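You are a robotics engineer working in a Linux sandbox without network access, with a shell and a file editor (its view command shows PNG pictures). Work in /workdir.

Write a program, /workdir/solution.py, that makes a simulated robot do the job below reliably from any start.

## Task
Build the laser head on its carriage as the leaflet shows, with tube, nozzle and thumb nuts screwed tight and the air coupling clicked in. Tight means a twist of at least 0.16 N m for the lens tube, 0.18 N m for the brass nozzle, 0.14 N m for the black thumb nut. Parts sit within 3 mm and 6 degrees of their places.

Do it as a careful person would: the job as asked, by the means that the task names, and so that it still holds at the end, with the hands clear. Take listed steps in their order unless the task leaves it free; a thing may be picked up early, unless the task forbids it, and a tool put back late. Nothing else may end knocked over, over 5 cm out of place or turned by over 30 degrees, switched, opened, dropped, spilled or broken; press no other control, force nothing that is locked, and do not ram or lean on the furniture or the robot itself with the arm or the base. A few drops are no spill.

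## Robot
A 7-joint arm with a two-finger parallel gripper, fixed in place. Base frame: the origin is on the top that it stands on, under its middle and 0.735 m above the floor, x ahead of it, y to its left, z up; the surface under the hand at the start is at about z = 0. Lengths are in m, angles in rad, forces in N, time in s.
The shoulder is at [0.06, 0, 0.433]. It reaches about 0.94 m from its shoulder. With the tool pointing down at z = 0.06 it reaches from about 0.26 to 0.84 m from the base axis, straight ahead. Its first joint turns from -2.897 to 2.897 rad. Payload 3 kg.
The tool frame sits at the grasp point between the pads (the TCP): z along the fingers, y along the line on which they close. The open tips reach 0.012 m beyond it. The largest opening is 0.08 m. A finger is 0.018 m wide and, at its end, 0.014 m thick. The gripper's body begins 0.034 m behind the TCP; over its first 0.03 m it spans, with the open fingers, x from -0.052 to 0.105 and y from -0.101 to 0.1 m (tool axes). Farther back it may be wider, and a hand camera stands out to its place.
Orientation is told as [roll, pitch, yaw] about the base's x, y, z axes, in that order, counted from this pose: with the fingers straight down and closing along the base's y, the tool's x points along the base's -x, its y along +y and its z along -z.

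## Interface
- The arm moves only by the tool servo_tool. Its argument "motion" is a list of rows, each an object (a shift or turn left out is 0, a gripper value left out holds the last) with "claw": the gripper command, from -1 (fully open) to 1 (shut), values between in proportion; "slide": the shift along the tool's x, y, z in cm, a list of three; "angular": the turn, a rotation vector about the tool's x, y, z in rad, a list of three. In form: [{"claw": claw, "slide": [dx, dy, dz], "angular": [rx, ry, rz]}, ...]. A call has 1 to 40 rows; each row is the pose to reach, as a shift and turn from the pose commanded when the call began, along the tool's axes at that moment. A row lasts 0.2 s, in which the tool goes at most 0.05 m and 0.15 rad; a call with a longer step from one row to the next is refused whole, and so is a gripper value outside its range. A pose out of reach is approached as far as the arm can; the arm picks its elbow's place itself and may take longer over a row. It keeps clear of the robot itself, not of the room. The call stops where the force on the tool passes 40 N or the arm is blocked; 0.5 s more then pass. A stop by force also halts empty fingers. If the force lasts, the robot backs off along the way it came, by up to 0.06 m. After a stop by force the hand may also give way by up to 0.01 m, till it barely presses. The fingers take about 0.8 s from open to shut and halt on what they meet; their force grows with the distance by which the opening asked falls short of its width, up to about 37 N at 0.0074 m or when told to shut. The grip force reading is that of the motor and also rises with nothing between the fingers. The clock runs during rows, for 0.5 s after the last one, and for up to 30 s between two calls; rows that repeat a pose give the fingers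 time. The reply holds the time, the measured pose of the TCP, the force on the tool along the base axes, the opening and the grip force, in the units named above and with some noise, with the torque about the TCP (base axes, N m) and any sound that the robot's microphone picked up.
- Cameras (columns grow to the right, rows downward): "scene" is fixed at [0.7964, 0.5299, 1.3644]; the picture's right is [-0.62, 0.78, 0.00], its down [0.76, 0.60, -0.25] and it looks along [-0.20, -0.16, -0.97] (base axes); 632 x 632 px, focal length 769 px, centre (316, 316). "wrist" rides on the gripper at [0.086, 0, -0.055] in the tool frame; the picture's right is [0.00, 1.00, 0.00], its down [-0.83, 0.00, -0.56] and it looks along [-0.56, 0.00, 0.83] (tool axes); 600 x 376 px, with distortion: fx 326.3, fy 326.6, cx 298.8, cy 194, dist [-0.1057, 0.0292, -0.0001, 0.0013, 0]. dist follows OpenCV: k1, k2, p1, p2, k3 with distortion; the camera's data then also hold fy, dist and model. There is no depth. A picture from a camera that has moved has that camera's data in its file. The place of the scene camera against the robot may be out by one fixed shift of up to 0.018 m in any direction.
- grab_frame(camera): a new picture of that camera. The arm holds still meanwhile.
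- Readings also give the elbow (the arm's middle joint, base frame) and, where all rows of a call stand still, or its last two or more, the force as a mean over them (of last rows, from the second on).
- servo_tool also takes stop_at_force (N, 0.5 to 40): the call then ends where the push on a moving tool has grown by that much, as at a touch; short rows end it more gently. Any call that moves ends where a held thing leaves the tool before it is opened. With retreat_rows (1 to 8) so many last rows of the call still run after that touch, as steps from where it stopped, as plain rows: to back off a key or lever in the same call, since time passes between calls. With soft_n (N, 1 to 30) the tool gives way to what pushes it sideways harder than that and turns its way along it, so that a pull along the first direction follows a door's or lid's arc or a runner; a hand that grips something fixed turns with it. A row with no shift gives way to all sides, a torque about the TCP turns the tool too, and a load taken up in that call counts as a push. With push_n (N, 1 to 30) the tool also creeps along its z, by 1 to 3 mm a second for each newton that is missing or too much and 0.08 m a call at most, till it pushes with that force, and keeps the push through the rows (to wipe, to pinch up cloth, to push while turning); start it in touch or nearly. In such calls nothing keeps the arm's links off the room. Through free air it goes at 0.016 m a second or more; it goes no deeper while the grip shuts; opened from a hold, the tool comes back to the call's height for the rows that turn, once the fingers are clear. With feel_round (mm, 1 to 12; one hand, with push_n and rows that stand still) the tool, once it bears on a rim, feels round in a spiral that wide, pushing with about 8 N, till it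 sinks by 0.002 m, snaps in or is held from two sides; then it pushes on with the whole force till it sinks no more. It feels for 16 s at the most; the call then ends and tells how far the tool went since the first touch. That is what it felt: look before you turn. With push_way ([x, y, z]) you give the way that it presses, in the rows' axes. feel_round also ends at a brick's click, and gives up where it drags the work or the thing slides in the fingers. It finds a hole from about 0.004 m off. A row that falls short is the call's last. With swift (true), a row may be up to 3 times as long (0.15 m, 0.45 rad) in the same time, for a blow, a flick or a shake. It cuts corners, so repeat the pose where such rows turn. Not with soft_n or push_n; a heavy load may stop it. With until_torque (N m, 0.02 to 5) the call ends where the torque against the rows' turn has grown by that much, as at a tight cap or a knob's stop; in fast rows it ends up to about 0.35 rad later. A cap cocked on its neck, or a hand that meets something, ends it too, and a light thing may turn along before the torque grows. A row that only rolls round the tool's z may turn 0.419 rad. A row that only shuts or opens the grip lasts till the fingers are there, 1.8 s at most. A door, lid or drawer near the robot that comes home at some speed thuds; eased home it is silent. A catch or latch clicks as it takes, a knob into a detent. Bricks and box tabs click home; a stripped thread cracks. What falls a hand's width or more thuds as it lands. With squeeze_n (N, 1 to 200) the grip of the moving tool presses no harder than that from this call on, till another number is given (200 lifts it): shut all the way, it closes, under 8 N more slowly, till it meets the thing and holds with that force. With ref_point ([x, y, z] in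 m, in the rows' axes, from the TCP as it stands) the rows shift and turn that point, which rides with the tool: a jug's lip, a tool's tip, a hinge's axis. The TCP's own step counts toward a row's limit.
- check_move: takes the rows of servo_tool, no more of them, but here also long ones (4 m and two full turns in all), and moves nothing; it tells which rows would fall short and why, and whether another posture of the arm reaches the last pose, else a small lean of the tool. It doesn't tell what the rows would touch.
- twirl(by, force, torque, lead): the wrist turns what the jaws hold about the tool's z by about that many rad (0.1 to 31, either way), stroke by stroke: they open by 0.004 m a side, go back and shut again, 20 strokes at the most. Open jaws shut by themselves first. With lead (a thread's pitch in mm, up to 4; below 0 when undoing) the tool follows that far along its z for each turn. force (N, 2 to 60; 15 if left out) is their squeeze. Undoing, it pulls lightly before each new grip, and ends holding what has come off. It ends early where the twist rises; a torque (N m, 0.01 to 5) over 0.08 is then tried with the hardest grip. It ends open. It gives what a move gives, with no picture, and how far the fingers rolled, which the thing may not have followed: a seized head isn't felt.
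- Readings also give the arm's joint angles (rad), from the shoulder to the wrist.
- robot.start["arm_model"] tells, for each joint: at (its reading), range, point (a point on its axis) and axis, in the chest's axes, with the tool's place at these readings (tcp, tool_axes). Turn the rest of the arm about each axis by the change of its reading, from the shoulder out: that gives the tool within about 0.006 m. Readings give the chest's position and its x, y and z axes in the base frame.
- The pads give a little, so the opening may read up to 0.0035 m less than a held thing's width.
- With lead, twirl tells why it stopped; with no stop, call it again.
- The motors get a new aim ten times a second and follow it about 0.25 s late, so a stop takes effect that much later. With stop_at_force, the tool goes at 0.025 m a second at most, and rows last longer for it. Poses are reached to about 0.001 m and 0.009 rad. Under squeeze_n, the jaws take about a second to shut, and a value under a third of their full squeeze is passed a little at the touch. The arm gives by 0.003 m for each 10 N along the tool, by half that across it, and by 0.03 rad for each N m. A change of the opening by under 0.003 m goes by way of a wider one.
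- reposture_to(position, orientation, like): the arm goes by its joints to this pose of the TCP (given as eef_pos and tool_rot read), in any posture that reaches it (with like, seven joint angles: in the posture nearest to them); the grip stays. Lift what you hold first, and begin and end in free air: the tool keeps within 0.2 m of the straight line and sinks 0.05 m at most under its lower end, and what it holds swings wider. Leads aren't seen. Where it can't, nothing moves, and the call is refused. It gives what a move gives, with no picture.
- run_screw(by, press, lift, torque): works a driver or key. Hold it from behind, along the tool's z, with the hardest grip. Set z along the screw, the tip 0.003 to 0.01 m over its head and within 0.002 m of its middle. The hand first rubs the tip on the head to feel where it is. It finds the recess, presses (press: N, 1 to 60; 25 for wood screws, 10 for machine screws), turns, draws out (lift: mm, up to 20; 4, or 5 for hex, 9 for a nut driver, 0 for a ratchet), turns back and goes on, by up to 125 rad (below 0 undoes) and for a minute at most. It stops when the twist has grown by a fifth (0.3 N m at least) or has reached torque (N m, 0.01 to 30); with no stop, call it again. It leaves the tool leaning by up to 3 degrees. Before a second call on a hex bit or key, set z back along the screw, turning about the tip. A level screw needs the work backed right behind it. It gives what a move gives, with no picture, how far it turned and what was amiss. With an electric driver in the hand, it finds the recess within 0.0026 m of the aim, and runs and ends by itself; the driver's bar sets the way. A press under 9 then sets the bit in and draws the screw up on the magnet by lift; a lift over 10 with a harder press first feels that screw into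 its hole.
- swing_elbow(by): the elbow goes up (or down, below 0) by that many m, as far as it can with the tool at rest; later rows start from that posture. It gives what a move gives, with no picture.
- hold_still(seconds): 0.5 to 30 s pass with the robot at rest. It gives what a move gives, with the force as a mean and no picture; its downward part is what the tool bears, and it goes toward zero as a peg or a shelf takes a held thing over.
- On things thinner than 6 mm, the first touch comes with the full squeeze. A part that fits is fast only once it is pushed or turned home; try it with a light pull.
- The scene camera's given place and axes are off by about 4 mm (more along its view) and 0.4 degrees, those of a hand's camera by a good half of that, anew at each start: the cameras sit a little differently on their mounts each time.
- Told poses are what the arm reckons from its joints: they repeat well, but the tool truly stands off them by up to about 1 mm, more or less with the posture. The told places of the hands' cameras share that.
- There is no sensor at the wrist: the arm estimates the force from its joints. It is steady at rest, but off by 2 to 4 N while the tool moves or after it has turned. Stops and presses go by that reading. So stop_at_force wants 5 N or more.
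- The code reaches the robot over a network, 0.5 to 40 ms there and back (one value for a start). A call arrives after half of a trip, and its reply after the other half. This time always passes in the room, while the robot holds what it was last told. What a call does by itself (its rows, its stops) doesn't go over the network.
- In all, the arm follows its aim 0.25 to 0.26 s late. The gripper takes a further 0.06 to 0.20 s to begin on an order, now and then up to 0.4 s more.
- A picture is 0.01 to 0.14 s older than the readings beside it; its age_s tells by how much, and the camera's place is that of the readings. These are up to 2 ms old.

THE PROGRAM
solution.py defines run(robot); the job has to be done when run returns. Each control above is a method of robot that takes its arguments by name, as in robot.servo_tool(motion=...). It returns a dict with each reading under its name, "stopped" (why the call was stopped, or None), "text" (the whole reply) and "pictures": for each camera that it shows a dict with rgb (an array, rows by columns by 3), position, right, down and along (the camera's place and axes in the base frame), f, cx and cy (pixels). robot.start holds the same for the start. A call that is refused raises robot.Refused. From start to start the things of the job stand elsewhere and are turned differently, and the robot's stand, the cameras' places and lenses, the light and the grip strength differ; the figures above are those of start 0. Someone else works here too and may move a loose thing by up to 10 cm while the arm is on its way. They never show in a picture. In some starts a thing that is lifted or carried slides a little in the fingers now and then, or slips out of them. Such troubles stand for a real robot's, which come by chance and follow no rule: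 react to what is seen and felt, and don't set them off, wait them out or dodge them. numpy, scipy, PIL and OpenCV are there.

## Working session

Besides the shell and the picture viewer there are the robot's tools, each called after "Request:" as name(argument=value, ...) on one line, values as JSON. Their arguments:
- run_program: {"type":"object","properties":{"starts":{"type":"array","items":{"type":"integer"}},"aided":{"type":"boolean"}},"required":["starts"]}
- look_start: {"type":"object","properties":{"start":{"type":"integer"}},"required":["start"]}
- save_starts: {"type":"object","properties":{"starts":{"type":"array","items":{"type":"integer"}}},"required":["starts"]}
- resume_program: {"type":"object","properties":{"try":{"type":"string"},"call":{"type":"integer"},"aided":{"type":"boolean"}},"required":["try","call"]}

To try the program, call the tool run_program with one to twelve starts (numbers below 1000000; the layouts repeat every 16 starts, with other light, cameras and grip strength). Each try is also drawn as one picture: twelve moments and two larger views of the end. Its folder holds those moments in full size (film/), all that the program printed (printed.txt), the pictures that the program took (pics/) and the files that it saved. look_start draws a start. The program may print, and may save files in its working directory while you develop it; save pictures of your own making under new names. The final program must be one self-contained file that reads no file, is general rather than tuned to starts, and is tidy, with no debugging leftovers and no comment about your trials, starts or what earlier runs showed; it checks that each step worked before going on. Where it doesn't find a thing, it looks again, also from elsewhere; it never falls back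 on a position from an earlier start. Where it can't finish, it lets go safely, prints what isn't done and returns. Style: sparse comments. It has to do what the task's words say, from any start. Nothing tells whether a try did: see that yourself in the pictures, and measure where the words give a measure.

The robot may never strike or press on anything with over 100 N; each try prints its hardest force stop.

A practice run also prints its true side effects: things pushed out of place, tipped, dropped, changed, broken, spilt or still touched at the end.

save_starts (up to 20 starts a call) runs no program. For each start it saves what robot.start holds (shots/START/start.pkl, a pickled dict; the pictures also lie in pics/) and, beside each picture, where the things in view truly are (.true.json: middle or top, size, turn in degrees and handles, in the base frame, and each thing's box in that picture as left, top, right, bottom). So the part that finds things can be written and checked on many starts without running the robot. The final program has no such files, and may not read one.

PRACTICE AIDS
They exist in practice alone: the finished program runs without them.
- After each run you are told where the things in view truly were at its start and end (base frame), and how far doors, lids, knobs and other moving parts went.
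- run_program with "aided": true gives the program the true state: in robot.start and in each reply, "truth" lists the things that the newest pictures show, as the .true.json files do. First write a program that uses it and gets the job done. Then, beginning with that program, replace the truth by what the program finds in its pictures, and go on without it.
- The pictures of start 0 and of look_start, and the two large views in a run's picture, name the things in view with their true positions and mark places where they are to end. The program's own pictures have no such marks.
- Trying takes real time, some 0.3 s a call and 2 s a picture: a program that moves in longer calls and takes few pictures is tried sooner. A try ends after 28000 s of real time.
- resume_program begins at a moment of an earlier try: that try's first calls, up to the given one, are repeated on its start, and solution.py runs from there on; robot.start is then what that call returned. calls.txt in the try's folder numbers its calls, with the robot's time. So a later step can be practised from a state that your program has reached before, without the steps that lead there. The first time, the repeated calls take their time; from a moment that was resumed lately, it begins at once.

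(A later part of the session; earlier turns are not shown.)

```bash
cd /workdir; cat src/90_job.py src/40_parts.py src/50_room.py
```

```text
# ---------------------------------------------------------------- the job

# Heights of the part's foot: `entry` where it meets its place, `start` where a push or a turn has to take over,
# `seat` where it ends. `torque` is the twist that makes a thread tight;
# at the opening `span` the fingertips meet the part's top.
Step = namedtuple("Step", "name kind xy entry start seat torque span")
SIDES = (("left", STUDS[0]), ("right", STUDS[1]))
STEPS = [Step(f"{side} spacer", "spacer", xy, 0.066, 0.034, 0.034, 0, 0.0115) for side, xy in SIDES]
STEPS += [Step(f"{side} wheel", "wheel", xy, 0.066, 0.044, 0.044, 0, 0.014) for side, xy in SIDES]
STEPS += [Step(f"{side} thumb nut", "nut", xy, 0.066, 0.062, 0.0555, 0.14, 0.014) for side, xy in SIDES]
STEPS += [Step("air coupling", "coupling", AIR_HOLE, 0.060, 0.056, 0.050, 0, 0.002),
          Step("pointer", "pointer", POINTER_HOLE, 0.060, 0.042, 0.042, 0, 0.002),
          Step("mirror slide", "slide", SLOT, 0.060, 0.042, 0.042, 0, 0.002),
          Step("lens tube", "tube", BOSS, 0.068, 0.064, 0.060, 0.16, 0.012),
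          Step("lens", "lens", BOSS, 0.096, 0.090, 0.090, 0, 0.004),
          Step("seal ring", "ring", BOSS, 0.105, 0.096, 0.096, 0, 0.02),
          Step("nozzle", "nozzle", BOSS, 0.105, 0.0935, 0.0895, 0.18, 0.001)]
PITCH = 1.0


class Job(Hand):
    """Fits the parts. `centre` is where the hand has felt the place of the present one to be."""

    def __init__(self, robot):
        super().__init__(robot)
        self.centre, self.felt_errors = None, [0.0006]

    def part_at(self, step, foot):
        return Part(step.kind, at_height(self.centre, foot + SHAPES[step.kind].height / 2), self.ground.frame)

    def roomiest(self, poses, opening):
        room = np.minimum(self.room(poses, opening, load=NO_LOAD), 0.008)
        effort = np.array([self.arm.effort(pose) for pose in poses])
        return poses[np.argmax(200 * room - effort - 10 * ~self.reachable(poses, slack=0.15))]

    def insert(self, step):
        """Lowers the held part into its place as far as it goes without a push or a turn."""
        arm, ground = self.arm, self.ground
        yaws = ground.yaw + np.radians(np.arange(0, 360, 10))
        if step.kind == "slide":
            yaws = [ground.yaw - bearing(TOOL_DOWN @ self.held.axes[:, 0])]
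        elif step.torque:
            # With the wrist wound back, the first stroke catches the thread before the fingers let go.
            yaws = arm.kin.azimuth(ground.spot(step.xy, 0)) + arm.kin.middle + np.radians(np.arange(90, 131, 10))
        poses = [self.holding_at(ground.spot(step.xy, step.start), yaw) for yaw in yaws]
        yaw = self.roomiest(poses, self.held_opening + 0.008).yaw

        def at(z):
            return self.holding_at(ground.spot(step.xy, z), yaw)

        self.centre = ground.spot(step.xy, 0)
        self.carry(at(step.entry + 0.016))
        shift, share = self.measure_hold()
        if share > 0.35 and np.abs(shift).max() < 0.002:
            self.hold(self.held.moved(self.held.middle + shift, self.held.axes))
        arm.feel(at(step.entry + 0.005), 5, 0.004) or arm.feel(at(step.start - 0.003))
        for _ in range(3):
            self.check_fingers()
            self.centre = arm.tcp + arm.axes @ (self.held.foot * (1, 0, 1))
            if self.centre[2] < step.start + 0.0013:
                return
            captive = "held from two sides" in arm.press(6, 4, feel_round=4)
            if self.held_now().foot[2] > self.centre[2] - 0.0015:
                break
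        self.check_fingers()
        if not captive:
            arm.move(arm.pose.shifted((step.entry + 0.016 - step.start) * UP), 0.01)
            raise Trouble(f"the {step.name} did not go in")

    def screw(self, step):
        """Turns the part down its thread; True if it came tight."""
        arm, margins = self.arm, [1.8, 1.6, 1.4]
        self.hold(None)
        for squeeze in [15] + 7 * [28]:
            before = arm.tcp[2]
            text = self.twirl(step, 1, force=squeeze, torque=margins[0] * step.torque)
            lost = "hold nothing" in text or arm.opening < self.held_opening - 0.004
            if arm.opening < self.held_opening + 0.004:
                self.let_go(0.008)
            if "rose to the torque" in text:
                return not lost
            if before - arm.tcp[2] < 0.0005:
                margins.pop(0)
            if lost or not margins:
                break
            arm.move(Pose(at_height(self.centre, arm.tcp[2]), arm.pose.yaw))
        return False

    def twirl(self, step, sense, **options):
        text = self.arm.call("twirl", by=31 * sense, lead=PITCH * sense, **options)["text"]
        self.arm.resync()
        return text

    def click(self, step):
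        """Pushes the coupling home; True if it went all the way and then stands a light pull."""
        arm = self.arm
        for force in (15, 22, 22):
            snapped = "snap" in arm.press(force, 10)
            home = arm.pose
            fast = arm.feel(home.shifted(0.008 * UP), 6, 0.001) and arm.tcp[2] < home.p[2] + 0.004
            if fast and (snapped or self.held_now().foot[2] < step.seat + 0.0012):
                return True
            arm.move(self.holding_at(self.ground.spot(step.xy, self.held_now().foot[2]), home.yaw))
        return False

    def fasten(self, step):
        """Makes the inserted part fast if it has to be, and lets go; True if that worked."""
        if step.torque:
            return self.screw(step)
        fast = step.kind != "coupling" or self.click(step)
        self.let_go(0.008)
        return fast

    def feel_foot(self, step):
        """The height of the foot of what stands in the place, by a light touch on its top; None if nothing does."""
        arm, height = self.arm, SHAPES[step.kind].height + TIP

        def at(z):
            return arm.pose.at(at_height(self.centre, z + height))

        arm.move(arm.pose.at(at_height(arm.tcp, max(at(step.entry + 0.004).p[2], arm.tcp[2]))), 0.015)
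        arm.jaws(step.span)
        arm.move(at(step.entry + 0.004), 0.005)
        touched = arm.feel(at(step.seat + 0.005), 5, 0.004) or arm.feel(at(step.seat - 0.004))
        foot = arm.tcp[2] - height
        arm.move(at(step.entry + 0.008), 0.015)
        return foot if touched else None

    def take_back(self, step, foot):
        """Takes a part that does not sit right out of its place again; False if the fingers do not find it there."""
        arm, part = self.arm, self.part_at(step, foot)
        pose = self.roomiest(next(grip_choices(part))[0], 2 * part.shape.radius + 0.008)
        width, _ = squeezed(part, pose.axes[:, 1])
        above = pose.shifted((step.entry - foot + part.shape.height + 0.004) * UP)
        self.travel(above, width + 0.008)
        if not self.close_on(part, pose, width):
            self.centre = arm.tcp
            arm.jaws(width + 0.008)
            arm.move(above, 0.01)
            return False
        for _ in range(7 if step.torque else 3):
            if not arm.feel(arm.pose.at(above.p), 8):
                self.check_fingers()
                return True
            if step.torque:
                self.twirl(step, -1, force=40)
                arm.jaws(0, squeeze_n=SQUEEZE)
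        self.let_go(0.008)
        raise Trouble(f"the {step.name} is stuck")

    def sits_right(self, step, fast):
        """Checks the part by touch, again if need be, as a touch may push it home; if it fails it is taken back."""
        for last_touch in (False, True, True):
            foot = self.feel_foot(step)
            if foot is None:
                break
            if fast and abs(foot - step.seat - np.median(self.felt_errors)) < 0.0019:
                self.felt_errors.append(foot - step.seat)
                return True
            if last_touch and self.take_back(step, foot):
                break
        return False

    def install(self, step):
        """Fits one part, and tries again from wherever a failure has left it."""
        self.centre, self.fallen, self.failed = self.ground.spot(step.xy, 0), False, []
        placed, fast, trouble = False, step.start == step.seat, None
        for _ in range(9):
            try:
                if placed:
                    if self.sits_right(step, fast):
                        self.ground.fitted.append(self.part_at(step, step.seat))
                        return
                    placed, self.fallen, trouble = False, True, Trouble(f"the {step.name} does not sit right")
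                if self.held:
                    self.put_aside()
                self.fetch(step.kind)
                self.insert(step)
                placed, fast = True, self.fasten(step)
            except Dropped as dropped:
                placed, trouble = apart(self.arm.tcp, self.centre) < 0.015, dropped
            except Trouble as other:
                trouble = other
        raise trouble

    def withdraw(self):
        """Leaves the hand empty and well above the work."""
        arm = self.arm
        if self.held:
            with suppress(Trouble):
                self.put_aside()
        if self.held:
            arm.feel(arm.pose.at(at_height(arm.tcp, headroom(arm.pose.tilt))), 5, 0.004)
            self.let_go(0.008)
        arm.feel(arm.pose.at(at_height(arm.tcp, max(arm.tcp[2], 0.24))), 10, 0.005)


def run(robot):
    job, left = Job(robot), list(STEPS)
    try:
        job.survey([step.kind for step in STEPS])
        while left:
            job.install(left[0])
            left.pop(0)
    except Exception as trouble:
        print(f"Stopped: {trouble}. Not fitted: {', '.join(step.name for step in left)}.")
    with suppress(Trouble):
        job.withdraw()

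# ---------------------------------------------------------------- the parts

RED, BLUE, BRASS, WHITE, BLACK, STEEL, NAVY, SHEEN = range(1, 9)


class Shape:
    """A part's body, standing on its foot; sizes are given in mm. Lying, its top end points down by `dip`."""
    radius = height = dip = 0.0
    symmetric = False

    def material(self, points):
        raise NotImplementedError

    def trace(self, starts, ways, first, last):
        """The first material on each ray, or 0."""
        found = self.material(starts[..., None, :] + np.arange(first, last, 0.7 * MM)[:, None] * ways[..., None, :])
        return np.take_along_axis(found, (found > 0).argmax(-1)[..., None], -1)[..., 0]

    def visible(self, points, tangents, eye):
        free = self.trace(points, unit(eye - points), 1.6 * MM, np.hypot(2 * self.radius, self.height)) == 0
        return points[free], tangents[free]


class Turned(Shape):
    """Bands (z0, z1, r0, r1, material) round an axis, later ones over earlier ones, and the edges (z, r) that show."""
    CELL = 0.25

    def __init__(self, bands, edges, symmetric=False, dip=0.0):
        self.radius = max(max(band[2:4]) for band in bands) * MM
        self.height = max(band[1] for band in bands) * MM
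        self.bands = [band for band in bands if band[4] and band[1] - band[0] > 2]
        self.edges, self.symmetric, self.dip = edges, symmetric, dip
        z, r = np.mgrid[-0.5:self.height / MM / self.CELL + 1, 0.5:self.radius / MM / self.CELL + 1] * self.CELL
        self.table = np.zeros(z.shape, np.uint8)
        for z0, z1, r0, r1, material in bands:
            self.table[(z > z0) & (z < z1) & (r < r0 + (r1 - r0) * (z - z0) / (z1 - z0))] = material

    def material(self, points):
        rows = np.clip(points[..., 2] / (self.CELL * MM) + 1, 0, len(self.table) - 1).astype(int)
        columns = np.minimum(np.hypot(points[..., 0], points[..., 1]) / (self.CELL * MM), self.table.shape[1] - 1)
        return self.table[rows, columns.astype(int)]

    def outline(self, eye):
        pieces = [circle((0, 0, z * MM), r * MM, int(12 + 3 * r)) for z, r in self.edges]
        for z0, z1, r0, r1, material in self.bands:
            cosine = (r0 + (r1 - r0) * (eye[2] / MM - z0) / (z1 - z0)) * MM / max(np.hypot(*eye[:2]), 1e-6)
            if abs(cosine) < 0.97:
                for side in (-1, 1):
                    out = heading(bearing(eye) + side * np.arccos(cosine))
                    pieces.append(along_edges([(r0 * out + z0 * UP) * MM, (r1 * out + z1 * UP) * MM], 0.002, False))
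        return self.visible(*(np.vstack(z) for z in zip(*pieces)), eye)


class Slide(Shape):
    """The mirror slide; its arrow points along x."""
    radius, height = 16 * MM, 36 * MM
    CORNERS = np.array([[6, -15, 0], [6, 15, 0], [0, 15, 0], [-6, 9, 0], [-6, -15, 0]]) * MM
    ARROW = np.array([[4.7, -2, 36], [-3.3, 4, 36], [-3.3, -8, 36]]) * MM

    def material(self, points):
        x, y, z = np.moveaxis(points / MM, -1, 0)
        inside = (np.abs(x) < 6) & (np.abs(y) < 15) & (y - x < 15) & (z > 0) & (z < 36)
        arrow = (z > 35) & (x > -3.3) & (np.abs(y + 2) < 0.75 * (4.7 - x))
        mirror = (x > 5) & (np.hypot(y, z - 12) < 8)
        return inside * np.where(arrow, WHITE, np.where(mirror, BRASS, NAVY))

    def outline(self, eye):
        top = self.CORNERS + self.height * UP
        pieces = [along_edges(corners, 0.002) for corners in (self.CORNERS, top, self.ARROW)]
        pieces += [along_edges(ends, 0.003, False) for ends in zip(self.CORNERS, top)]
        return self.visible(*(np.vstack(z) for z in zip(*pieces)), eye)


SHAPES = {
    "spacer": Turned([(0, 10, 8, 8, STEEL), (0.8, 9.2, 5, 5, BLACK), (0, 10, 4.4, 4.4, 0)],
                     [(0.6, 7.95), (9.8, 7.9), (0.4, 4.4), (9.6, 4.4)], True),
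    "wheel": Turned([(0, 3.2, 12.5, 15, WHITE), (3.2, 8.3, 15, 15, WHITE), (8.3, 11.5, 15, 12.5, WHITE),
                     (0, 11.5, 7.7, 7.7, STEEL), (0.8, 10.7, 5, 5, BLACK), (0, 11.5, 4.4, 4.4, 0)],
                    [(3.2, 14.9), (8.3, 14.9), (0, 7.7), (11.5, 7.7), (0.2, 4.8), (11.3, 4.8)], True),
    "nut": Turned([(0, 4, 7, 7, BLACK), (3.8, 13, 12, 12, BLACK), (12, 13, 11.5, 11.5, SHEEN), (0, 1, 6.5, 6.5, SHEEN),
                   (3.8, 4.8, 11.5, 11.5, SHEEN), (0, 13, 3.7, 3.7, 0)], [(3.8, 11.8), (13, 11.85), (0, 6.9)]),
    "pointer": Turned([(0, 34, 6, 6, BRASS), (33, 34, 4, 4, RED)], [(0.9, 5.9), (33.9, 6), (34, 4)]),
    "coupling": Turned([(0, 10.5, 4, 4, STEEL), (10.5, 21, 7.5, 7.5, STEEL), (21, 29, 7, 7, BLUE), (26, 29, 3, 3, 0)],
                       [(0.8, 3.9), (10.8, 7.4), (21, 7.2), (28.8, 6.9), (29, 3)]),
    "slide": Slide(),
    "tube": Turned([(0, 8, 14.6, 14.6, BLACK), (8, 28, 15, 15, BLACK), (28, 36, 13.8, 13.8, STEEL),
                    (27, 35.2, 11.5, 11.5, BLACK), (0, 36, 8.5, 8.5, 0), (24, 36, 10.5, 10.5, 0)],
                   [(0.3, 14.8), (34.8, 13.7), (36, 10.3)]),
    "lens": Turned([(0, 5.3, 10, 10, BRASS), (5.3, 15, 8.1, 8.1, BRASS), (12, 15, 7, 7, 0)],
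                   [(0, 10), (5.3, 10), (14.6, 8)], dip=0.18),
    "ring": Turned([(0, 8.5, 12.4, 12.4, RED), (0, 8.5, 9, 9, 0)],
                   [(0.4, 12.35), (8.3, 12.35), (0.4, 9.1), (8.1, 9.1)], True),
    "nozzle": Turned([(0, 15, 17.5, 17.5, BRASS), (15, 41, 17, 2.8, BRASS), (0, 14, 14, 14, 0)],
                     [(0, 17.5), (15, 17.6), (40.8, 2.9)], dip=0.53),
}

# ---------------------------------------------------------------- the hand among its obstacles

TOOL_DOWN = np.diag([-1.0, 1.0, -1.0])
TIP = 0.012


class Pose:
    """A place of the TCP; yaw turns the tool about the vertical, tilt then raises its camera side."""

    def __init__(self, p, yaw, tilt=0.0):
        self.p, self.yaw, self.tilt = np.array(p, float), float(yaw), float(tilt)
        self.axes = turn_z(yaw) @ turn((0, tilt, 0)) @ TOOL_DOWN

    def shifted(self, by):
        return Pose(self.p + by, self.yaw, self.tilt)

    def at(self, p):
        return Pose(p, self.yaw, self.tilt)

    def back(self, distance):
        return self.shifted(-distance * self.axes[:, 2])

    def like(self, other):
        return np.allclose(self.p, other.p, atol=0.004) and np.allclose(self.axes, other.axes, atol=0.03)


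Frame = namedtuple("Frame", "p axes")


def between(a, b, pace):
    """Poses on the straight line from a to b; longer moves start and end gently."""
    yaw_by = wrap(b.yaw - a.yaw)
    count = int(np.ceil(max(np.linalg.norm(b.p - a.p) / pace, np.hypot(yaw_by, b.tilt - a.tilt) / 0.1, 1)))
    shares = np.arange(1, count + 1) / count
    if count > 1:
        shares = np.r_[0.4 / count, shares[:-1], 1 - 0.35 / count, 1]
    return [Pose(a.p + t * (b.p - a.p), a.yaw + t * yaw_by, a.tilt + t * (b.tilt - a.tilt)) for t in shares]


def box_points(low, high, step):
    """Points on the faces of a box."""
    axes = [np.linspace(a, b, int(np.ceil((b - a) / step)) + 1) for a, b in zip(low, high)]
    points = np.stack(np.meshgrid(*axes), -1).reshape(-1, 3)
    return points[(np.isclose(points, low) | np.isclose(points, high)).any(1)]


HAND_BODY = np.vstack([
    box_points((-0.019, -0.101, -0.100), (0.019, 0.101, -0.035), 0.02),
    box_points((-0.019, -0.101, -0.035), (0.019, 0.101, -0.035), 0.008),
    box_points((-0.052, -0.015, -0.081), (-0.030, 0.015, -0.044), 0.008),
    (0.089, 0, -0.067) + box_points((-0.0125, -0.014, -0.0125), (0.0125, 0.014, 0.0125), 0.008) @ turn((0, 0.6, 0)),
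    circle((0, 0, -0.108), 0.045, 28)[0], circle((0, 0, -0.14), 0.045, 14)[0],
    box_points((-0.02, -0.086, -0.135), (0.03, -0.05, -0.108), 0.03)])
FINGER = np.vstack([box_points((-0.009, 0, -0.006), (0.009, 0.014, TIP), 0.006),
                    box_points((-0.010, 0.010, -0.020), (0.010, 0.021, -0.016), 0.01),
                    box_points((-0.0105, 0.010, -0.034), (0.0105, 0.027, -0.026), 0.01)])


def finger_points(opening):
    one = FINGER + (0, opening / 2, 0)
    return np.vstack([one, one * (1, -1, 1)])


class Box:
    def __init__(self, origin, axes, low, high):
        low, high = np.array(low, float), np.array(high, float)
        self.middle, self.axes, self.half = origin + axes @ (low + high) / 2, axes, (high - low) / 2
        self.radius = float(np.linalg.norm(self.half))

    def distance(self, points):
        d = np.abs((points - self.middle) @ self.axes) - self.half
        return np.linalg.norm(np.maximum(d, 0), axis=-1) + np.minimum(d.max(-1), 0)

    def hides(self, points, eye):
        return behind_box((points - self.middle) @ self.axes, (eye - self.middle) @ self.axes, -self.half, self.half)


class Cylinder:
    def __init__(self, foot, radius, height, axis=UP):
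        self.middle, self.axis, self.half = foot + axis * height / 2, axis, np.array([radius, height / 2])
        self.radius = float(np.linalg.norm(self.half))

    def distance(self, points):
        rel = points - self.middle
        lengthwise = rel @ self.axis
        across = np.linalg.norm(rel - lengthwise[..., None] * self.axis, axis=-1)
        d = np.stack([across, np.abs(lengthwise)], -1) - self.half
        return np.linalg.norm(np.maximum(d, 0), axis=-1) + np.minimum(d.max(-1), 0)


def gap(points, solids):
    """For each set of points (the last axis but one) its least distance from the solids, 0.1 m at most."""
    middle = points.mean(-2)
    reach = np.linalg.norm(points - middle[..., None, :], axis=-1).max(-1)
    least = np.full(points.shape[:-2], 0.1)
    for solid in solids:
        near = solid.distance(middle) - reach < least
        if near.any():
            least[near] = np.minimum(least[near], solid.distance(points[near]).min(-1))
    return least


def carried(poses, points):
    """Points of the tool's frame at each pose."""
    return np.array([pose.p for pose in poses])[:, None] + points @ np.array([pose.axes.T for pose in poses])


LEAFLET_WIDTH, LEAFLET_LENGTH, LEAFLET_LEAN = 0.42, 0.305, 0.49


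def greenness(view):
    """How much each pixel looks like the bench, in light or shade."""
    tint = tints(cv2.GaussianBlur(view.light, (0, 0), 1.0)) - bench_tint(view)
    return (np.clip((0.5 - tint[..., 0]) / 0.2, 0, 1) * np.clip((0.55 - np.abs(tint[..., 1])) / 0.2, 0, 1)
            * np.clip(tint[..., 2] + 3.5, 0, 1)).astype(np.float32)


class Bench:
    """A map of where the bare bench has been seen."""
    LOW, SHAPE, STEP = np.array([-0.3, -1.0]), (350, 500), 0.004

    def __init__(self):
        self.green = np.zeros(self.SHAPE[::-1], np.float32)

    def add(self, view):
        level, known = level_map(view, greenness(view), self.LOW, self.SHAPE, self.STEP, 0.0)
        self.green = np.maximum(self.green, level * known)

    def at(self, points):
        cells = (np.asarray(points)[..., :2] - self.LOW) / self.STEP
        flat = cells.reshape(-1, 2)
        values = ndimage.map_coordinates(self.green, flat.T[::-1], order=1)
        return values.reshape(cells.shape[:-1])

    def find_leaflet(self, origin, axes):
        """The middle of the leaflet's foot behind the carriage, its axes, and how well it shows."""
        row = np.linspace(-0.2, 0.2, 21)
        inside = np.array([[x, y, 0] for x in row for y in (0.006, 0.016)])
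        before = np.array([[x, y, 0] for x in row for y in (-0.006, -0.016)])
        beside = np.array([[s * x, y, 0] for s in (-1, 1) for x in (0.222, 0.235) for y in (0.004, 0.012)])
        feet = np.array([[x, y, 0] for x in np.arange(-0.25, 0.25, 0.008) for y in np.arange(0.09, 0.33, 0.004)])
        feet, best = origin + feet @ axes.T, (-9.0, None, None)
        for yaw in np.radians(np.arange(-16, 17, 2)):
            frame = axes @ turn_z(yaw)
            a, b, c = (self.at(feet[:, None] + z @ frame.T).mean(1) for z in (inside, before, beside))
            score = b - a + 0.25 * c
            if score.max() > best[0]:
                best = (float(score.max()), feet[score.argmax()], frame)
        return best[1], best[2], best[0]
```

```bash
cd /workdir; sed -n 175,200p runs/036_start63/log.txt | cut -c1-420; echo; sed -n 400,425p runs/036_start210/log.txt | cut -c1-520
```

```text
  #125 twirl 0 {'by': 31, 'lead': 1.0, 'force': 28, 'torque': 0.22400000000000003} 369.6 [0.5696, 0.2696, 0.0803] [0.0, 0.0, 1.122] F [-2.4, -0.5, 1.3] o 0.0355 0.0 q [0.7, 0.2, 2.0, -0.3, 0.4, -0.4] ['fingers rolled: 16.65', 'strokes: 8', 'stopped: the twist at the wrist rose to the torque asked for']
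FAST left thumb nut True
  #126 servo 1  370.3 [0.5694, 0.2701, 0.0947] [0.0, 0.0, 1.124] F [-2.6, -0.3, -0.9] o 0.0355 0.1 q [0.7, 0.2, 2.0, -0.3, 0.4, -0.4] 
  #127 servo 1  371.4 [0.5692, 0.2697, 0.0948] [0.0, 0.0, 1.122] F [-1.8, -0.3, -0.4] o 0.0144 0.0 q [0.7, 0.2, 2.1, -0.3, 0.4, -0.4] 
  #128 servo 1  372.2 [0.5692, 0.2697, 0.0947] [0.0, 0.0, 1.122] F [-2.0, 0.0, -0.3] o 0.0144 0.1 q [0.7, 0.2, 2.1, -0.3, 0.4, -0.4] 
  #129 servo 5 {'stop_at_force': 5} 373.7 [0.5692, 0.2695, 0.0858] [0.0, 0.0, 1.124] F [0.1, 0.0, 2.3] o 0.0144 0.2 q [0.7, 0.2, 2.0, -0.3, 0.4, -0.4] 
  #130 servo 7 {'stop_at_force': 5.0} 375.1 [0.5694, 0.2695, 0.0825] [-0.002, 0.0, 1.124] F [-0.8, -0.4, 0.1] o 0.0144 0.1 q [0.7, 0.2, 2.0, -0.3, 0.4, -0.4] ["stopped in row 5: the force on the tool changed by as much as was asked; the commanded pose now lies on the row's line, as far along as the tool got"]
  #131 servo 4  376.5 [0.5695, 0.2689, 0.0995] [0.0, 0.0, 1.122] F [0.2, -0.4, -2.5] o 0.0144 0.0 q [0.7, 0.2, 2.1, -0.3, 0.4, -0.4] 
FOOT left thumb nut 2.0
STEP right thumb nut call 131
  grip nut [0.4407 0.4693 0.0145] upright tw 33 tilt 0.00 open 0.036 then 0.00
  #132 servo 1  378.1 [0.5695, 0.269, 0.0993] [0.0, 0.0, 1.122] F [-0.2, -0.4, -2.6] o 0.0365 0.1 q [0.7, 0.2, 2.1, -0.3, 0.4, -0.4] 
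  #133 repos 0  379.8 [0.4405, 0.4692, 0.0697] [0.0, 0.0, 1.463] F [1.0, -1.4, -2.6] o 0.0365 0.1 q [0.8, -0.0, 1.9, 0.0, 0.4, -0.6] 
  #134 picture wrist right thumb nut
  saw nut(0.440 0.470 t1.23 v1.50)
  #135 servo 4  381.4 [0.4397, 0.4699, 0.0548] [0.0, 0.0, 1.461] F [0.3, -0.7, -1.3] o 0.0365 0.0 q [0.8, -0.0, 1.9, 0.0, 0.4, -0.6] 
  #136 servo 10 {'stop_at_force': 8} 383.9 [0.4398, 0.4698, 0.0146] [0.0, 0.0, 1.463] F [0.5, 1.1, 1.3] o 0.0365 0.4 q [0.9, -0.0, 1.8, 0.0, 0.4, -0.6] 
  #137 servo 1 {'squeeze_n': 30} 384.9 [0.4398, 0.4698, 0.0146] [0.0, 0.0, 1.463] F [0.6, 1.2, -1.1] o 0.0228 27.9 q [0.9, -0.0, 1.8, 0.0, 0.4, -0.6] ['stops so far: 1, the hardest at 40 N', 'stopped in row 1: the force on the tool passed its limit at 40 N (the readings are from after the stop); the commanded pose is now the measured one']
TOOK nut [0.4398 0.4699 0.0065] [-0.1458 -0.      8.1   ] open 0.0228 [('nut', [0.438, 0.47, 0.007], 1, -141.0), ('nut', [0.568, 0.27, 0.062], 0, 54.0)]
  #138 servo 4  386.3 [0.4394, 0.4697, 0.0647] [0.0, -0.002, 1.461] F [0.2, -0.3, -0.9] o 0.023 0.1 q [0.8, -0.0, 1.9, 0.0, 0.4, -0.6] ['stops so far: 1, the hardest at 40 N']
  #139 repos 0  389.6 [0.4939, 0.269, 0.097] [-0.004, -0.002, 3.084] F [2.7, 1.1, -1.9] o 0.023 0.0 q [0.6, 0.0, 2.3, -0.0, 0.3, -2.5] ['stops so far: 1, the hardest at 40 N']
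  ! check_fingers Dropped the nut left the fingers
  ! insert Dropped the nut left the fingers
  #140 servo 1  390.4 [0.4938, 0.269, 0.0967] [-0.004, -0.004, 3.084] F [2.6, 1.7, -2.0] o 0.023 0.1 q [0.6, 0.0, 2.3, -0.0, 0.3, -2.5] ['stops so far: 1, the hardest at 40 N']
  #141 servo 1  391.3 [0.4938, 0.269, 0.0967] [-0.004, -0.004, 3.084] F [2.8, 1.9, -1.8] o 0.0139 0.1 q [0.6, 0.0, 2.3, -0.0, 0.3, -2.5] ['stops so far: 1, the hardest at 40 N']
  #142 servo 1  392.1 [0.4937, 0.2691, 0.0952] [-0.002, -0.004, 3.084] F [2.6, 1.1, -2.2] o 0.0139 0.2 q [0.6, 0.0, 2.3, -0.0, 0.3, -2.5] ['stops so far: 1, the hardest at 40 N']

  #289 servo 1  876.0 [0.2969, 0.4539, 0.1335] [-0.004, -0.004, 1.833] F [1.2, 0.7, -2.0] o 0.0475 0.1 q [0.5, 0.0, 2.3, -0.1, 0.3, -0.7] 
  #290 repos 0  878.8 [0.3734, 0.5716, 0.122] [0.002, 0.0, -2.93] F [-1.1, 1.9, 0.2] o 0.0475 0.1 q [0.8, 0.0, 1.8, -0.0, 0.6, -2.3] 
  #291 servo 4  880.1 [0.3735, 0.5718, 0.0698] [0.002, 0.0, -2.932] F [-0.9, 1.9, -0.4] o 0.0475 0.0 q [0.9, 0.0, 1.7, -0.1, 0.5, -2.2] 
  #292 picture wrist nozzle
  saw nozzle(0.374 0.571 t1.10 v1.50)
  #293 servo 4  881.9 [0.3734, 0.5716, 0.0545] [0.002, 0.0, -2.932] F [-1.0, 0.8, 1.2] o 0.0475 0.0 q [0.9, 0.0, 1.7, -0.1, 0.5, -2.2] 
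  #294 servo 10 {'stop_at_force': 8} 884.4 [0.3729, 0.5717, 0.0141] [0.002, 0.0, -2.932] F [-0.8, 1.6, 0.1] o 0.0475 0.1 q [1.0, 0.0, 1.6, -0.0, 0.5, -2.2] 
  #295 servo 1 {'squeeze_n': 30} 886.2 [0.3732, 0.5715, 0.014] [0.002, 0.0, -2.932] F [-0.9, 1.4, 0.0] o 0.0345 24.3 q [1.0, 0.0, 1.6, -0.0, 0.5, -2.2] 
TOOK nozzle [0.3735 0.5714 0.0205] [ 0.3078  0.     -6.4998] open 0.0345 [('nozzle', [0.373, 0.571, 0.021], 0, 154.0)]
  #296 servo 6  888.1 [0.3731, 0.5713, 0.1238] [0.002, -0.002, -2.932] F [0.2, 1.8, -3.0] o 0.0345 24.6 q [0.8, 0.0, 1.8, -0.0, 0.6, -2.3] 
  #297 repos 0  889.7 [0.2971, 0.455, 0.135] [0.002, 0.0, -2.843] F [0.4, -1.0, -0.8] o 0.0345 24.8 q [0.5, -0.0, 2.3, 0.0, 0.3, -2.4] 
  #298 picture wrist nozzle
HOLD nozzle [-0.6 -0.5 -0. ] 0.33 true [(array([-0.7,  0.9, -0.5]), 0)]
  #299 servo 5 {'stop_at_force': 5} 891.3 [0.297, 0.4548, 0.1243] [0.002, 0.0, -2.843] F [-0.8, 0.9, -2.2] o 0.0345 25.0 q [0.5, -0.0, 2.3, 0.0, 0.3, -2.4] 
  #300 servo 12 {'stop_at_force': 5.0} 893.8 [0.2972, 0.4539, 0.1089] [0.007, -0.004, -2.845] F [-0.6, -0.1, -1.8] o 0.0345 24.4 q [0.5, -0.0, 2.3, 0.0, 0.3, -2.4] ['stops so far: 1, the hardest at 40 N', 'stopped in row 10: the force on the tool passed its limit at 40 N (the readings are from after the stop); the commanded pose is now the measured one']
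  #301 servo 4 {'push_n': 6, 'feel_round': 4} 899.2 [0.2972, 0.4537, 0.1073] [0.002, 0.0, -2.845] F [-0.3, 0.2, -1.2] o 0.0343 23.7 q [0.6, 0.0, 2.3, -0.0, 0.3, -2.3] ['the tool went since the first touch: [0.0, -0.0001, -0.0004]', 'stops so far: 1, the hardest at 40 N', 'stopped in row 4: it sank and bears again, or is held from two sides; the commanded pose is now the measured one']
IN nozzle [ -0.4   0.7 -93.3] 0.0935
  #302 twirl 0 {'by': 31, 'lead': 1.0, 'force': 15, 'torque': 0.324} 958.4 [0.2964, 0.4533, 0.1044] [-0.003, 0.0, -1.456] F [5.6, -7.4, -17.1] o 0.053 0.0 q [0.6, -0.4, 2.3, 0.7, 0.4, 2.1] ['stops so far: 1, the hardest at 40 N', 'fingers rolled: 17.453', 'strokes: 6']
  #303 servo 1  959.1 [0.2975, 0.4541, 0.1043] [-0.005, 0.0, -1.456] F [4.9, -7.7, -16.4] o 0.053 0.0 q [0.6, -0.4, 2.3, 0.7, 0.4, 2.1] ['stops so far: 1, the hardest at 40 N']
  #304 twirl 0 {'by': 31, 'lead': 1.0, 'force': 28, 'torque': 0.324} 1008.4 [0.2964, 0.4535, 0.1025] [0.0, 0.005, 0.794] F [2.5, -2.0, -5.6] o 0.0517 0.0 q [0.6, 0.0, 2.3, -0.1, 0.3, 0.3] ['stops so far: 1, the hardest at 40 N', 'fingers rolled: 7.679', 'strokes: 5', 'stopped: the twist at the wrist rose to the torque asked for']
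FAST nozzle True
  #305 servo 6  1010.1 [0.2962, 0.4541, 0.1618] [0.0, 0.005, 0.794] F [1.9, -1.7, -6.6] o 0.0517 0.0 q [0.4, 0.1, 2.3, -0.1, 0.4, 0.3] ['stops so far: 1, the hardest at 40 N']
  #306 servo 1  1012.4 [0.2961, 0.4541, 0.1615] [0.0, 0.005, 0.794] F [1.9, -1.6, -6.7] o 0.0 21.2 q [0.4, 0.1, 2.3, -0.1, 0.4, 0.3] ['stops so far: 1, the hardest at 40 N']
  #307 servo 1  1013.1 [0.2978, 0.4535, 0.162] [0.0, 0.005, 0.794] F [1.7, -1.8, -6.6] o 0.0 21.0 q [0.4, 0.1, 2.3, -0.1, 0.4, 0.3] ['stops so far: 1, the hardest at 40 N']
  #308 servo 6 {'stop_at_force': 5} 1014.8 [0.2977, 0.4539, 0.1474] [0.0, 0.005, 0.794] F [0.3, -0.3, 1.6] o 0.0 21.7 q [0.4, 0.1, 2.3, -0.1, 0.4, 0.3] ['stops so far: 1, the hardest at 40 N']
  #309 servo 7 {'stop_at_force': 5.0} 1016.6 [0.2979, 0.4541, 0.1426] [0.0, 0.005, 0.794] F [0.5, 0.0, -0.1] o 0.0 21.4 q [0.5, 0.1, 2.3, -0.1, 0.4, 0.3] ['stops so far: 1, the hardest at 40 N', "stopped in row 6: the force on the tool changed by as much as was asked; the commanded pose now lies on the row's line, as far along as the tool got"]
```

```bash
cd /workdir; cat dev/dbg.py dev/main.py dev/lib.py dev/t37.py | cut -c1-200; ls runs/036_start205 | head -30
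```

```text
import pickle as _pk, time as _tm
_log=open("log.txt","w")
def log(*a): _log.write(" ".join(str(x) for x in a)+"\n"); _log.flush()
np.set_printoptions(precision=4,suppress=True,linewidth=200)
class Tap:
    """Records pictures and calls."""
    def __init__(s,r):
        s.r=r; s.start=r.start; s.Refused=r.Refused; s.n=0; s.last=r.start; s.tag=''; s.truth=r.start.get('truth')
    def __getattr__(s,name):
        f=getattr(s.r,name)
        def g(**kw):
            try: r=f(**kw)
            except s.Refused as e: log('  REFUSED',name,kw,e); raise
            s.n+=1
            if s.n==650: log('  ! CALL CAP'); raise RuntimeError('call cap')
            if r.get('truth') is not None: s.truth=r['truth']
            if name=='grab_frame':
                pic=r['pictures'][kw['camera']]
                _pk.dump(dict(pic=pic,cam=kw['camera'],truth=r.get('truth'),tag=s.tag,state={k:v for k,v in s.last.items() if k not in('pictures','truth')}),open(f'g{s.n:04d}.pkl','wb'))
                log(f'  #{s.n} picture',kw['camera'],s.tag)
            elif name!='check_move':
                s.last=r; l=r
                extra=[x[:400] for x in l['text'].split('\n') if not x.startswith(('time','eef_pos','tool_rot','force','ft_torque','opening','grasp_force','joint','elbow','chest','mean'))]
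                log(f'  #{s.n}',name[:5],len(kw.get('motion',[])),{k:v for k,v in kw.items() if k not in('motion','position','orientation','like')} or '',l['time'],l['eef_pos'],l['tool_rot'],'F',l['fo
            else: log(f'  #{s.n} check',r['text'][:200])
            return r
        return g

def truth_of(robot,kind=None):
    N={'steel spacer':'spacer','white guide wheel':'wheel','black thumb nut':'nut','red dot pointer':'pointer','air coupling':'coupling','blue mirror slide':'slide','lens tube':'tube','mounted lens':'
    return [(N[t['name']],t['centre'],t['tilt'],t['yaw']) for t in (robot.truth or []) if t['name'] in N and kind in (None,N[t['name']])]
def _wrap(cls,name,before=None,after=None):
    f=getattr(cls,name)
    def g(self,*a,**k):
        if before: before(self,*a,**k)
        try: r=f(self,*a,**k)
        except Trouble as e:
            log('  !',name,type(e).__name__,e); raise
        if after: after(self,r,*a,**k)
        return r
    setattr(cls,name,g)
def _ps(ps): return ' '.join('%s%s(%.3f %.3f t%.2f v%.2f)'%(p.kind,'' if p.rest=='upright' else '/'+p.rest,p.middle[0],p.middle[1],p.trust,p.votes) for p in ps)
def _inst(s,step): s.robot.tag=step.name; log('STEP',step.name,'call',s.robot.n)
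def _save(s):
    _pk.dump(dict(fix=s.arm.fix,scene_fix=np.zeros(6),origin=s.ground.origin,frame=s.ground.frame,ground=_pk_ground(s.ground),green=s.bench.green,start={k:v for k,v in s.robot.start.items() if k not i
def _pk_ground(g): return (g.origin,g.yaw)
def _surv(s,r,*a): log('MAP',s.ground.origin,np.degrees(s.ground.yaw),s.arm.fix,s.ground.leaflet_known,_ps(s.parts)); _save(s)
_wrap(Job,'install',_inst)
_wrap(Cell,'survey',None,_surv)
_wrap(Cell,'note',None,lambda s,r,*a:log('  saw',_ps(r)))
_wrap(Cell,'travel')
_wrap(Hand,'choose_grip',None,lambda s,r,p:log('  ! no grip',p.kind,p.middle,p.rest) if r is None else log('  grip',p.kind,r.pose.p,p.rest,'tw %.0f tilt %.2f open %.3f then %.2f'%(np.degrees(s.arm.kin
_wrap(Hand,'take',None,lambda s,r,p:log('TOOK',p.kind,p.middle,s.held.middle*1000,'open',s.held_opening,truth_of(s.robot,p.kind)))
def _rel(s,step):
    return ((s.held_now().foot-s.ground.spot(step.xy,0))@s.arm.axes*1000).round(1) if s.held else None
def _true_hold(s):
    p=s.held_now(); c=[t for t in truth_of(s.robot,p.kind) if np.linalg.norm(np.array(t[1])-p.middle)<0.03]
    return [(((np.array(t[1])-p.middle)@s.arm.axes*1000).round(1),t[2]) for t in c]
_wrap(Hand,'measure_hold',None,lambda s,r:(log('HOLD',s.held.kind,(r[0]*1000).round(1),round(r[1],2),'true',_true_hold(s)),_pk.dump((s.held.kind,s.held.middle,s.held.axes),open('h%04d.pkl'%s.robot.n,'
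_wrap(Job,'insert',None,lambda s,r,step:log('IN',step.name,_rel(s,step),step.start))
_wrap(Job,'fasten',None,lambda s,r,step:log('FAST',step.name,r))
_wrap(Job,'feel_foot',None,lambda s,r,step:log('FOOT',step.name,None if r is None else round((r-step.seat)*1000,1)))
_wrap(Job,'take_back',lambda s,step,f:log('TAKEBACK',step.name,f))
_wrap(Hand,'put_down',lambda s,t:log('PUT',s.held.kind,t))
_wrap(Hand,'check_fingers'); _wrap(Hand,'pick'); _wrap(Hand,'free_place')
_run=run
def run(robot):
    t=Tap(robot)
    try: _run(t)
    finally: log('END cpu',_tm.process_time())
def _tb(f):
    def g(*a,**k):
        try: return f(*a,**k)
        except Trouble: raise
        except Exception:
            import traceback; log('  ! EXC',traceback.format_exc()); raise
    return g
Job.install=_tb(Job.install); Cell.survey=_tb(Cell.survey)
import glob, pickle, json, sys, time
for f in sorted(glob.glob('/workdir/src/[0-9]*.py')): exec(compile(open(f).read(),f,'exec'))
from cam import grid, up, load
def dots(view,pts,k=3,im=None,col=(255,255,0)):
    if im is None: im=up(view.rgb,k)
    for u,v in view.project(pts):
        cv2.circle(im,(int(round(((u+0.5)*k-0.5)*16)),int(round(((v+0.5)*k-0.5)*16))),12,col,-1,cv2.LINE_AA,4)
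    return im
def tapview(f,fix=None):
    g=pickle.load(open(f,'rb')); s=g['state']
    hand=(np.array(s['eef_pos']),Rotation.from_euler('xyz',s['tool_rot']).as_matrix()@TOOL_DOWN,s['opening']) if g['cam']=='wrist' else None
    v=View(g['pic'],fix,hand); v.g=g; return v
np.set_printoptions(precision=4,suppress=True,linewidth=200)
import os
NAMES={'steel spacer':'spacer','white guide wheel':'wheel','black thumb nut':'nut','red dot pointer':'pointer','air coupling':'coupling','blue mirror slide':'slide','lens tube':'tube','mounted lens':'
def runviews(d):
    cal=pickle.load(open(d+'/cal.pkl','rb'))
    out=[]
    for f in sorted(glob.glob(d+'/g*.pkl')):
        v=tapview(f); v.correct(cal['fix'] if v.g['cam']=='wrist' else cal['scene_fix']); v.f=f; out.append(v)
    return cal,out
RUNS=[d for d in sorted(glob.glob('/workdir/runs/01[01]_*')) if os.path.exists(d+'/cal.pkl')]
def crop(v,p,half=0.03,n=96):
    c=v.project(np.array(p,float)); s=half/v.pixel_size(np.array(p,float))
    M=np.array([[2*s/n,0,c[0]-s],[0,2*s/n,c[1]-s]])
    return cv2.warpAffine(v.rgb,M,(n,n),flags=cv2.INTER_CUBIC|cv2.WARP_INVERSE_MAP)
class Fake:
    class Refused(Exception): pass
    def __init__(s,start): s.start=start
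def offline(d,done,pose=None,opening=0.08):
    """A Job with the map of that run, the truth as its parts and the arm at the pose."""
    cal=pickle.load(open('/workdir/'+d+'/cal.pkl','rb')); job=Job(Fake(cal['start']))
    job.bench.green=cal['green']; job.ground=Ground(np.r_[cal['ground'][0],cal['ground'][1]],job.bench); job.arm.fix=cal['fix']
    for step in STEPS[:done]: job.centre=job.ground.spot(step.xy,0); job.ground.fitted.append(job.part_at(step,step.seat))
    if pose is not None: put_arm(job,pose,opening)
    return job
def put_arm(job,pose,opening):
    q=job.arm.kin.solve([pose],0.0)[1][0]
    job.arm.state=dict(job.arm.state,eef_pos=pose.p.tolist(),tool_rot=Rotation.from_matrix(pose.axes@TOOL_DOWN).as_euler('xyz').tolist(),opening=opening); job.arm.state['joint angles']=q.tolist(); job
def add_part(job,kind,x,y,yaw=0,rest='upright'):
    r=[p for p in resting_poses(kind) if p[0]==rest][0]
    p=Part(kind,np.array([x,y,r[2]]),turn_z(yaw)@r[1],rest); p.votes=1; job.sightings.append(p); return p
from lib import *
job=offline('runs/027_start53',6); job.fallen=True
v=tapview('/workdir/runs/027_start53/g0320.pkl',job.arm.fix); s=v.g['state']
job.arm.state=dict(job.arm.state,**s); job.arm.resync()
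job.note(v); part=[p for p in job.parts if p.kind=='coupling'][0]
print(part.middle,part.axes[:,2],job.ground.platforms[2].middle,job.ground.platforms[2].half)
for poses,then in grip_choices(part):
    ready=[p.back(STAND_OFF) for p in poses]
    print(then,[(round(p.tilt,2),round(np.degrees(job.arm.kin.twist(p)))) for p in poses],job.room(poses,0,part,NO_LOAD),job.room(poses,0.021,part,NO_LOAD),job.reachable(ready,poses),job.room(ready,0.
    for p in poses[:2]: print('   ',p.p,[(type(s).__name__,np.round(s.middle,2)) for s in job.solids(part) if s.distance(carried([p],np.vstack([HAND_BODY,finger_points(0.021)]))).min()<0.002])
print(job.choose_grip(part))
cv2.imwrite('../v/a.png',crop(v,part.middle,0.08,480)[...,::-1])
cal.pkl
calls.txt
film
film.png
g0003.pkl
g0006.pkl
g0008.pkl
g0010.pkl
g0012.pkl
g0015.pkl
g0018.pkl
g0021.pkl
g0025.pkl
g0032.pkl
g0042.pkl
g0051.pkl
g0053.pkl
g0057.pkl
g0068.pkl
g0075.pkl
g0087.pkl
g0093.pkl
g0105.pkl
g0112.pkl
g0125.pkl
g0131.pkl
g0145.pkl
g0151.pkl
g0168.pkl
g0180.pkl
```

```bash
cd /workdir; grep -n "^MAP" runs/036_start205/log.txt | cut -c1-900; awk '/^STEP pointer/{f=1} f' runs/036_start205/log.txt | head -60 | cut -c1-260
```

```text
67:MAP [ 0.4003 -0.2792  0.    ] 134.8879446354017 [ 0.004   0.0005 -0.0012 -0.0013 -0.0065  0.0045] True ring(0.597 -0.448 t1.29 v1.50) coupling(0.499 -0.214 t1.13 v1.50) wheel(0.589 -0.327 t1.03 v1.50) wheel(0.368 -0.136 t0.95 v1.50) spacer(0.287 -0.059 t0.99 v1.50) lens(0.720 -0.330 t1.02 v1.50) nut(0.457 0.037 t1.11 v1.09) nut(0.096 -0.158 t0.99 v1.06) slide(0.677 -0.455 t1.02 v1.05) nozzle(0.618 -0.509 t1.05 v0.65) spacer(0.285 -0.235 t1.06 v0.57) tube(0.780 -0.259 t1.06 v0.56) pointer(0.317 -0.434 t0.67 v0.12)
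STEP pointer call 219
  grip pointer [ 0.3168 -0.4339  0.032 ] upright tw -61 tilt 0.00 open 0.024 then 0.00
  #220 servo 1  719.8 [0.3597, -0.2562, 0.1085] [-0.007, 0.0, -0.262] F [0.4, 0.0, -0.4] o 0.0237 0.1 q [0.4, -0.0, 2.7, -0.0, 0.1, -0.4] 
  #221 repos 0  722.5 [0.3165, -0.4331, 0.0871] [-0.002, 0.0, -2.094] F [-0.8, -0.4, 0.1] o 0.0237 0.0 q [0.6, -0.0, 2.3, 0.0, 0.2, 1.1] 
  #222 picture wrist pointer
  saw 
  #223 servo 1  724.7 [0.3167, -0.433, 0.0872] [-0.002, -0.002, -2.091] F [-0.4, -0.3, 0.1] o 0.08 0.0 q [0.6, -0.0, 2.3, 0.0, 0.2, 1.1] 
  #224 repos 0  726.0 [0.3358, -0.429, 0.1426] [-0.001, 0.298, -2.045] F [-0.3, -0.5, -1.8] o 0.08 0.1 q [0.5, -0.0, 2.2, 0.4, 0.7, 0.6] 
  #225 picture wrist pointer
  saw 
  #226 repos 0  729.6 [0.4065, -0.6577, 0.1367] [-0.005, 0.002, -2.443] F [-0.5, 0.2, -0.3] o 0.08 0.2 q [1.0, -0.0, 1.3, 0.0, 0.9, 1.3] 
  #227 picture wrist pointer
  saw 
  #228 repos 0  732.6 [0.548, -0.3444, 0.1429] [0.002, 0.3, -1.921] F [-0.3, -2.0, -1.7] o 0.08 0.0 q [0.6, 0.0, 1.9, 0.4, 0.7, 0.9] 
  #229 picture wrist pointer
  saw slide(0.676 -0.455 t1.10 v1.50) lens(0.720 -0.330 t1.19 v1.50) ring(0.598 -0.448 t0.65 v1.50)
  #230 repos 0  736.9 [0.2721, -0.1955, 0.1429] [-0.002, 0.305, -2.049] F [0.9, -0.5, -0.9] o 0.08 0.0 q [0.1, 0.0, 2.9, 1.0, 0.4, 0.4] 
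  #231 picture wrist pointer
  saw spacer(0.460 -0.248 t0.56 v0.01)
  #232 repos 0  742.1 [0.5676, -0.5778, 0.1425] [0.002, 0.304, -2.153] F [0.3, -0.9, -1.2] o 0.08 0.1 q [1.2, 0.0, 0.9, 0.3, 1.2, 1.1] 
  #233 picture wrist pointer
  saw nozzle(0.619 -0.509 t1.35 v1.45)
  #234 repos 0  746.4 [0.5072, -0.1323, 0.1431] [0.002, 0.302, -1.597] F [-0.1, -1.0, -0.8] o 0.08 0.0 q [0.4, 0.0, 2.4, 0.6, 0.5, 0.7] 
  #235 picture wrist pointer
  saw nut(0.771 -0.257 t0.58 v0.03)
  #236 servo 6  752.1 [0.5053, -0.1609, 0.2336] [0.0, 0.302, -1.597] F [0.4, -0.3, -3.1] o 0.08 0.0 q [0.2, -0.0, 2.4, 0.4, 0.7, 0.8] 
  #237 repos 0  753.4 [0.4095, -0.2006, 0.158] [0.002, 0.167, -1.873] F [0.2, -0.3, -0.8] o 0.08 0.0 q [0.2, -0.0, 2.6, 0.5, 0.3, 0.9] 
  #238 repos 0  756.6 [0.3862, -0.3017, 0.1821] [0.0, -0.188, -0.22] F [-0.2, 0.0, 1.3] o 0.08 0.1 q [0.2, 0.1, 2.6, 0.6, 0.1, -1.0] 
  #239 repos 0  759.3 [0.2838, -0.2652, 0.135] [0.002, -0.194, 0.837] F [1.5, -2.2, 0.5] o 0.08 0.1 q [0.2, 0.1, 2.8, 0.9, 0.2, -2.5] 
  #240 repos 0  761.7 [0.2092, -0.2318, 0.1212] [0.0, -0.339, -0.117] F [0.3, -0.9, 1.7] o 0.08 0.1 q [0.2, -0.0, 2.8, 2.1, 0.3, -2.9] 
  #241 repos 0  763.3 [0.1305, -0.2494, 0.1809] [0.002, -0.27, -0.647] F [-0.6, -0.4, 1.1] o 0.08 0.0 q [-0.1, -0.1, 3.0, 1.9, 0.1, -2.3] 
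  #242 repos 0  765.0 [0.0899, -0.2393, 0.1633] [0.002, -0.321, -1.061] F [-0.5, -1.1, 1.8] o 0.08 0.2 q [0.0, -0.2, 2.9, 2.5, 0.1, -2.8] 
  #243 repos 0  766.8 [-0.0549, -0.1841, 0.1636] [0.005, -0.298, -1.438] F [-1.1, 0.0, 2.0] o 0.08 0.0 q [-0.0, -0.1, 3.0, 2.2, 0.2, -2.7] 
  #244 servo 4  767.7 [-0.0556, -0.1843, 0.1553] [-0.002, -0.304, -1.435] F [-0.8, -1.9, 2.4] o 0.08 0.0 q [0.0, -0.2, 3.0, 2.3, 0.2, -2.8] ["out of reach, approached as far as the arm can: row 2 (row 2: the arm would meet the robot's body; short by 0.013 m an
  ! travel Trouble a move ended early (out of reach)
  #245 servo 1  769.9 [-0.0558, -0.1812, 0.1637] [0.0, -0.304, -1.435] F [-0.6, -0.8, 1.4] o 0.08 0.1 q [-0.0, -0.2, 3.0, 2.2, 0.2, -2.7] 
  #246 repos 0  773.7 [0.1794, -0.1792, 0.0797] [0.0, 0.08, -1.15] F [-0.3, -0.6, -0.2] o 0.08 0.1 q [0.5, 0.5, 3.0, 0.7, -0.3, -0.4] 
  #247 repos 0  775.5 [0.2579, -0.1915, 0.0851] [-0.003, -0.124, -0.393] F [-0.7, 0.0, 0.7] o 0.08 0.0 q [0.5, 0.0, 3.0, -0.1, -0.5, -0.4] 
  REFUSED reposture_to {'position': [0.1715799452899761, -0.21722459753445572, 0.1047155667326893], 'orientation': [0.0, -0.1007393558473737, -0.36754668202800445], 'like': [-0.6484557091144262, 0.5271196571407519, -0.658941430259281, 3.0268699999999997, -0.82
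  #248 repos 0  776.7 [0.2159, -0.2105, 0.0895] [-0.003, -0.117, -0.377] F [0.0, -0.3, 0.9] o 0.08 0.0 q [0.5, -0.3, 3.0, -0.5, -0.5, -0.2] 
  REFUSED reposture_to {'position': [0.1715799452899761, -0.21722459753445572, 0.1047155667326893], 'orientation': [0.0, -0.1007393558473737, -0.36754668202800445], 'like': [-0.6484557091144262, 0.5271196571407519, -0.658941430259281, 3.0268699999999997, -0.82
  REFUSED reposture_to {'position': [0.19389500998042092, -0.21548448477248158, 0.09584132146715285], 'orientation': [-0.003495306863283143, -0.10969775046231223, -0.3712463383022667], 'like': [-0.7127278545572131, 0.5220598285703759, -0.47947071512964046, 3.0
  #249 repos 0  779.8 [0.0419, -0.2038, 0.1378] [0.0, 0.0, -1.046] F [-0.5, -0.4, 0.9] o 0.08 0.1 q [0.2, -0.1, 2.9, -2.0, -0.0, 1.0] 
  #250 picture wrist pointer
  saw nut(0.121 -0.174 t0.54 v-0.01)
  REFUSED reposture_to {'position': [0.061629330132119825, -0.2516975042551033, 0.15285171765778294], 'orientation': [0.0, -0.010749739562149196, -2.031989545931496], 'like': [-2.3516279999914134, 0.09635928786631132, 0.4463273070710508, 3.02687, -1.1981159342
  #251 repos 0  783.2 [0.0587, -0.2337, 0.1458] [0.0, -0.019, -1.544] F [-0.5, -0.3, 0.0] o 0.08 0.1 q [0.1, 0.1, 3.0, -1.6, 0.0, 1.2] 
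  REFUSED reposture_to {'position': [0.061629330132119825, -0.2516975042551033, 0.15285171765778294], 'orientation': [0.0, -0.010749739562149196, -2.031989545931496], 'like': [-2.3516279999914134, 0.09635928786631132, 0.4463273070710508, 3.02687, -1.1981159342
  #252 repos 0  784.2 [0.0618, -0.2437, 0.1495] [0.0, -0.016, -1.785] F [-0.1, -0.7, 0.7] o 0.08 0.1 q [0.1, 0.1, 3.0, -1.4, 0.0, 1.2] 
  REFUSED reposture_to {'position': [0.061629330132119825, -0.2516975042551033, 0.15285171765778294], 'orientation': [0.0, -0.010749739562149196, -2.031989545931496], 'like': [-2.3516279999914134, 0.09635928786631132, 0.4463273070710508, 3.02687, -1.1981159342
  #253 repos 0  789.0 [0.2961, 0.0452, 0.1379] [0.0, 0.551, 0.867] F [0.2, -1.8, -0.8] o 0.08 0.1 q [0.2, 0.0, 2.9, -0.5, 0.7, -0.1] 
  #254 picture wrist pointer
  saw 
  #255 repos 0  790.8 [0.5089, 0.0403, 0.1427] [0.002, 0.303, 0.874] F [-1.0, -1.7, -0.6] o 0.08 0.0 q [0.4, 0.0, 2.4, -0.4, 0.6, -0.4] 
  #256 picture wrist pointer
  saw 
  #257 repos 0  794.3 [0.7692, -0.3156, 0.1373] [0.0, 0.0, 0.403] F [-0.2, 0.0, -0.2] o 0.08 0.0 q [1.2, 0.0, 1.0, -0.0, 1.0, -0.8] 
  #258 picture wrist pointer
  saw tube(0.779 -0.259 t1.16 v1.18) lens(0.720 -0.330 t1.19 v1.50)
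  #259 repos 0  797.5 [0.6144, -0.2358, 0.143] [0.0, 0.295, 0.379] F [0.8, -2.8, -1.2] o 0.08 0.2 q [0.7, -0.0, 1.8, -0.2, 0.9, -0.6] 
```

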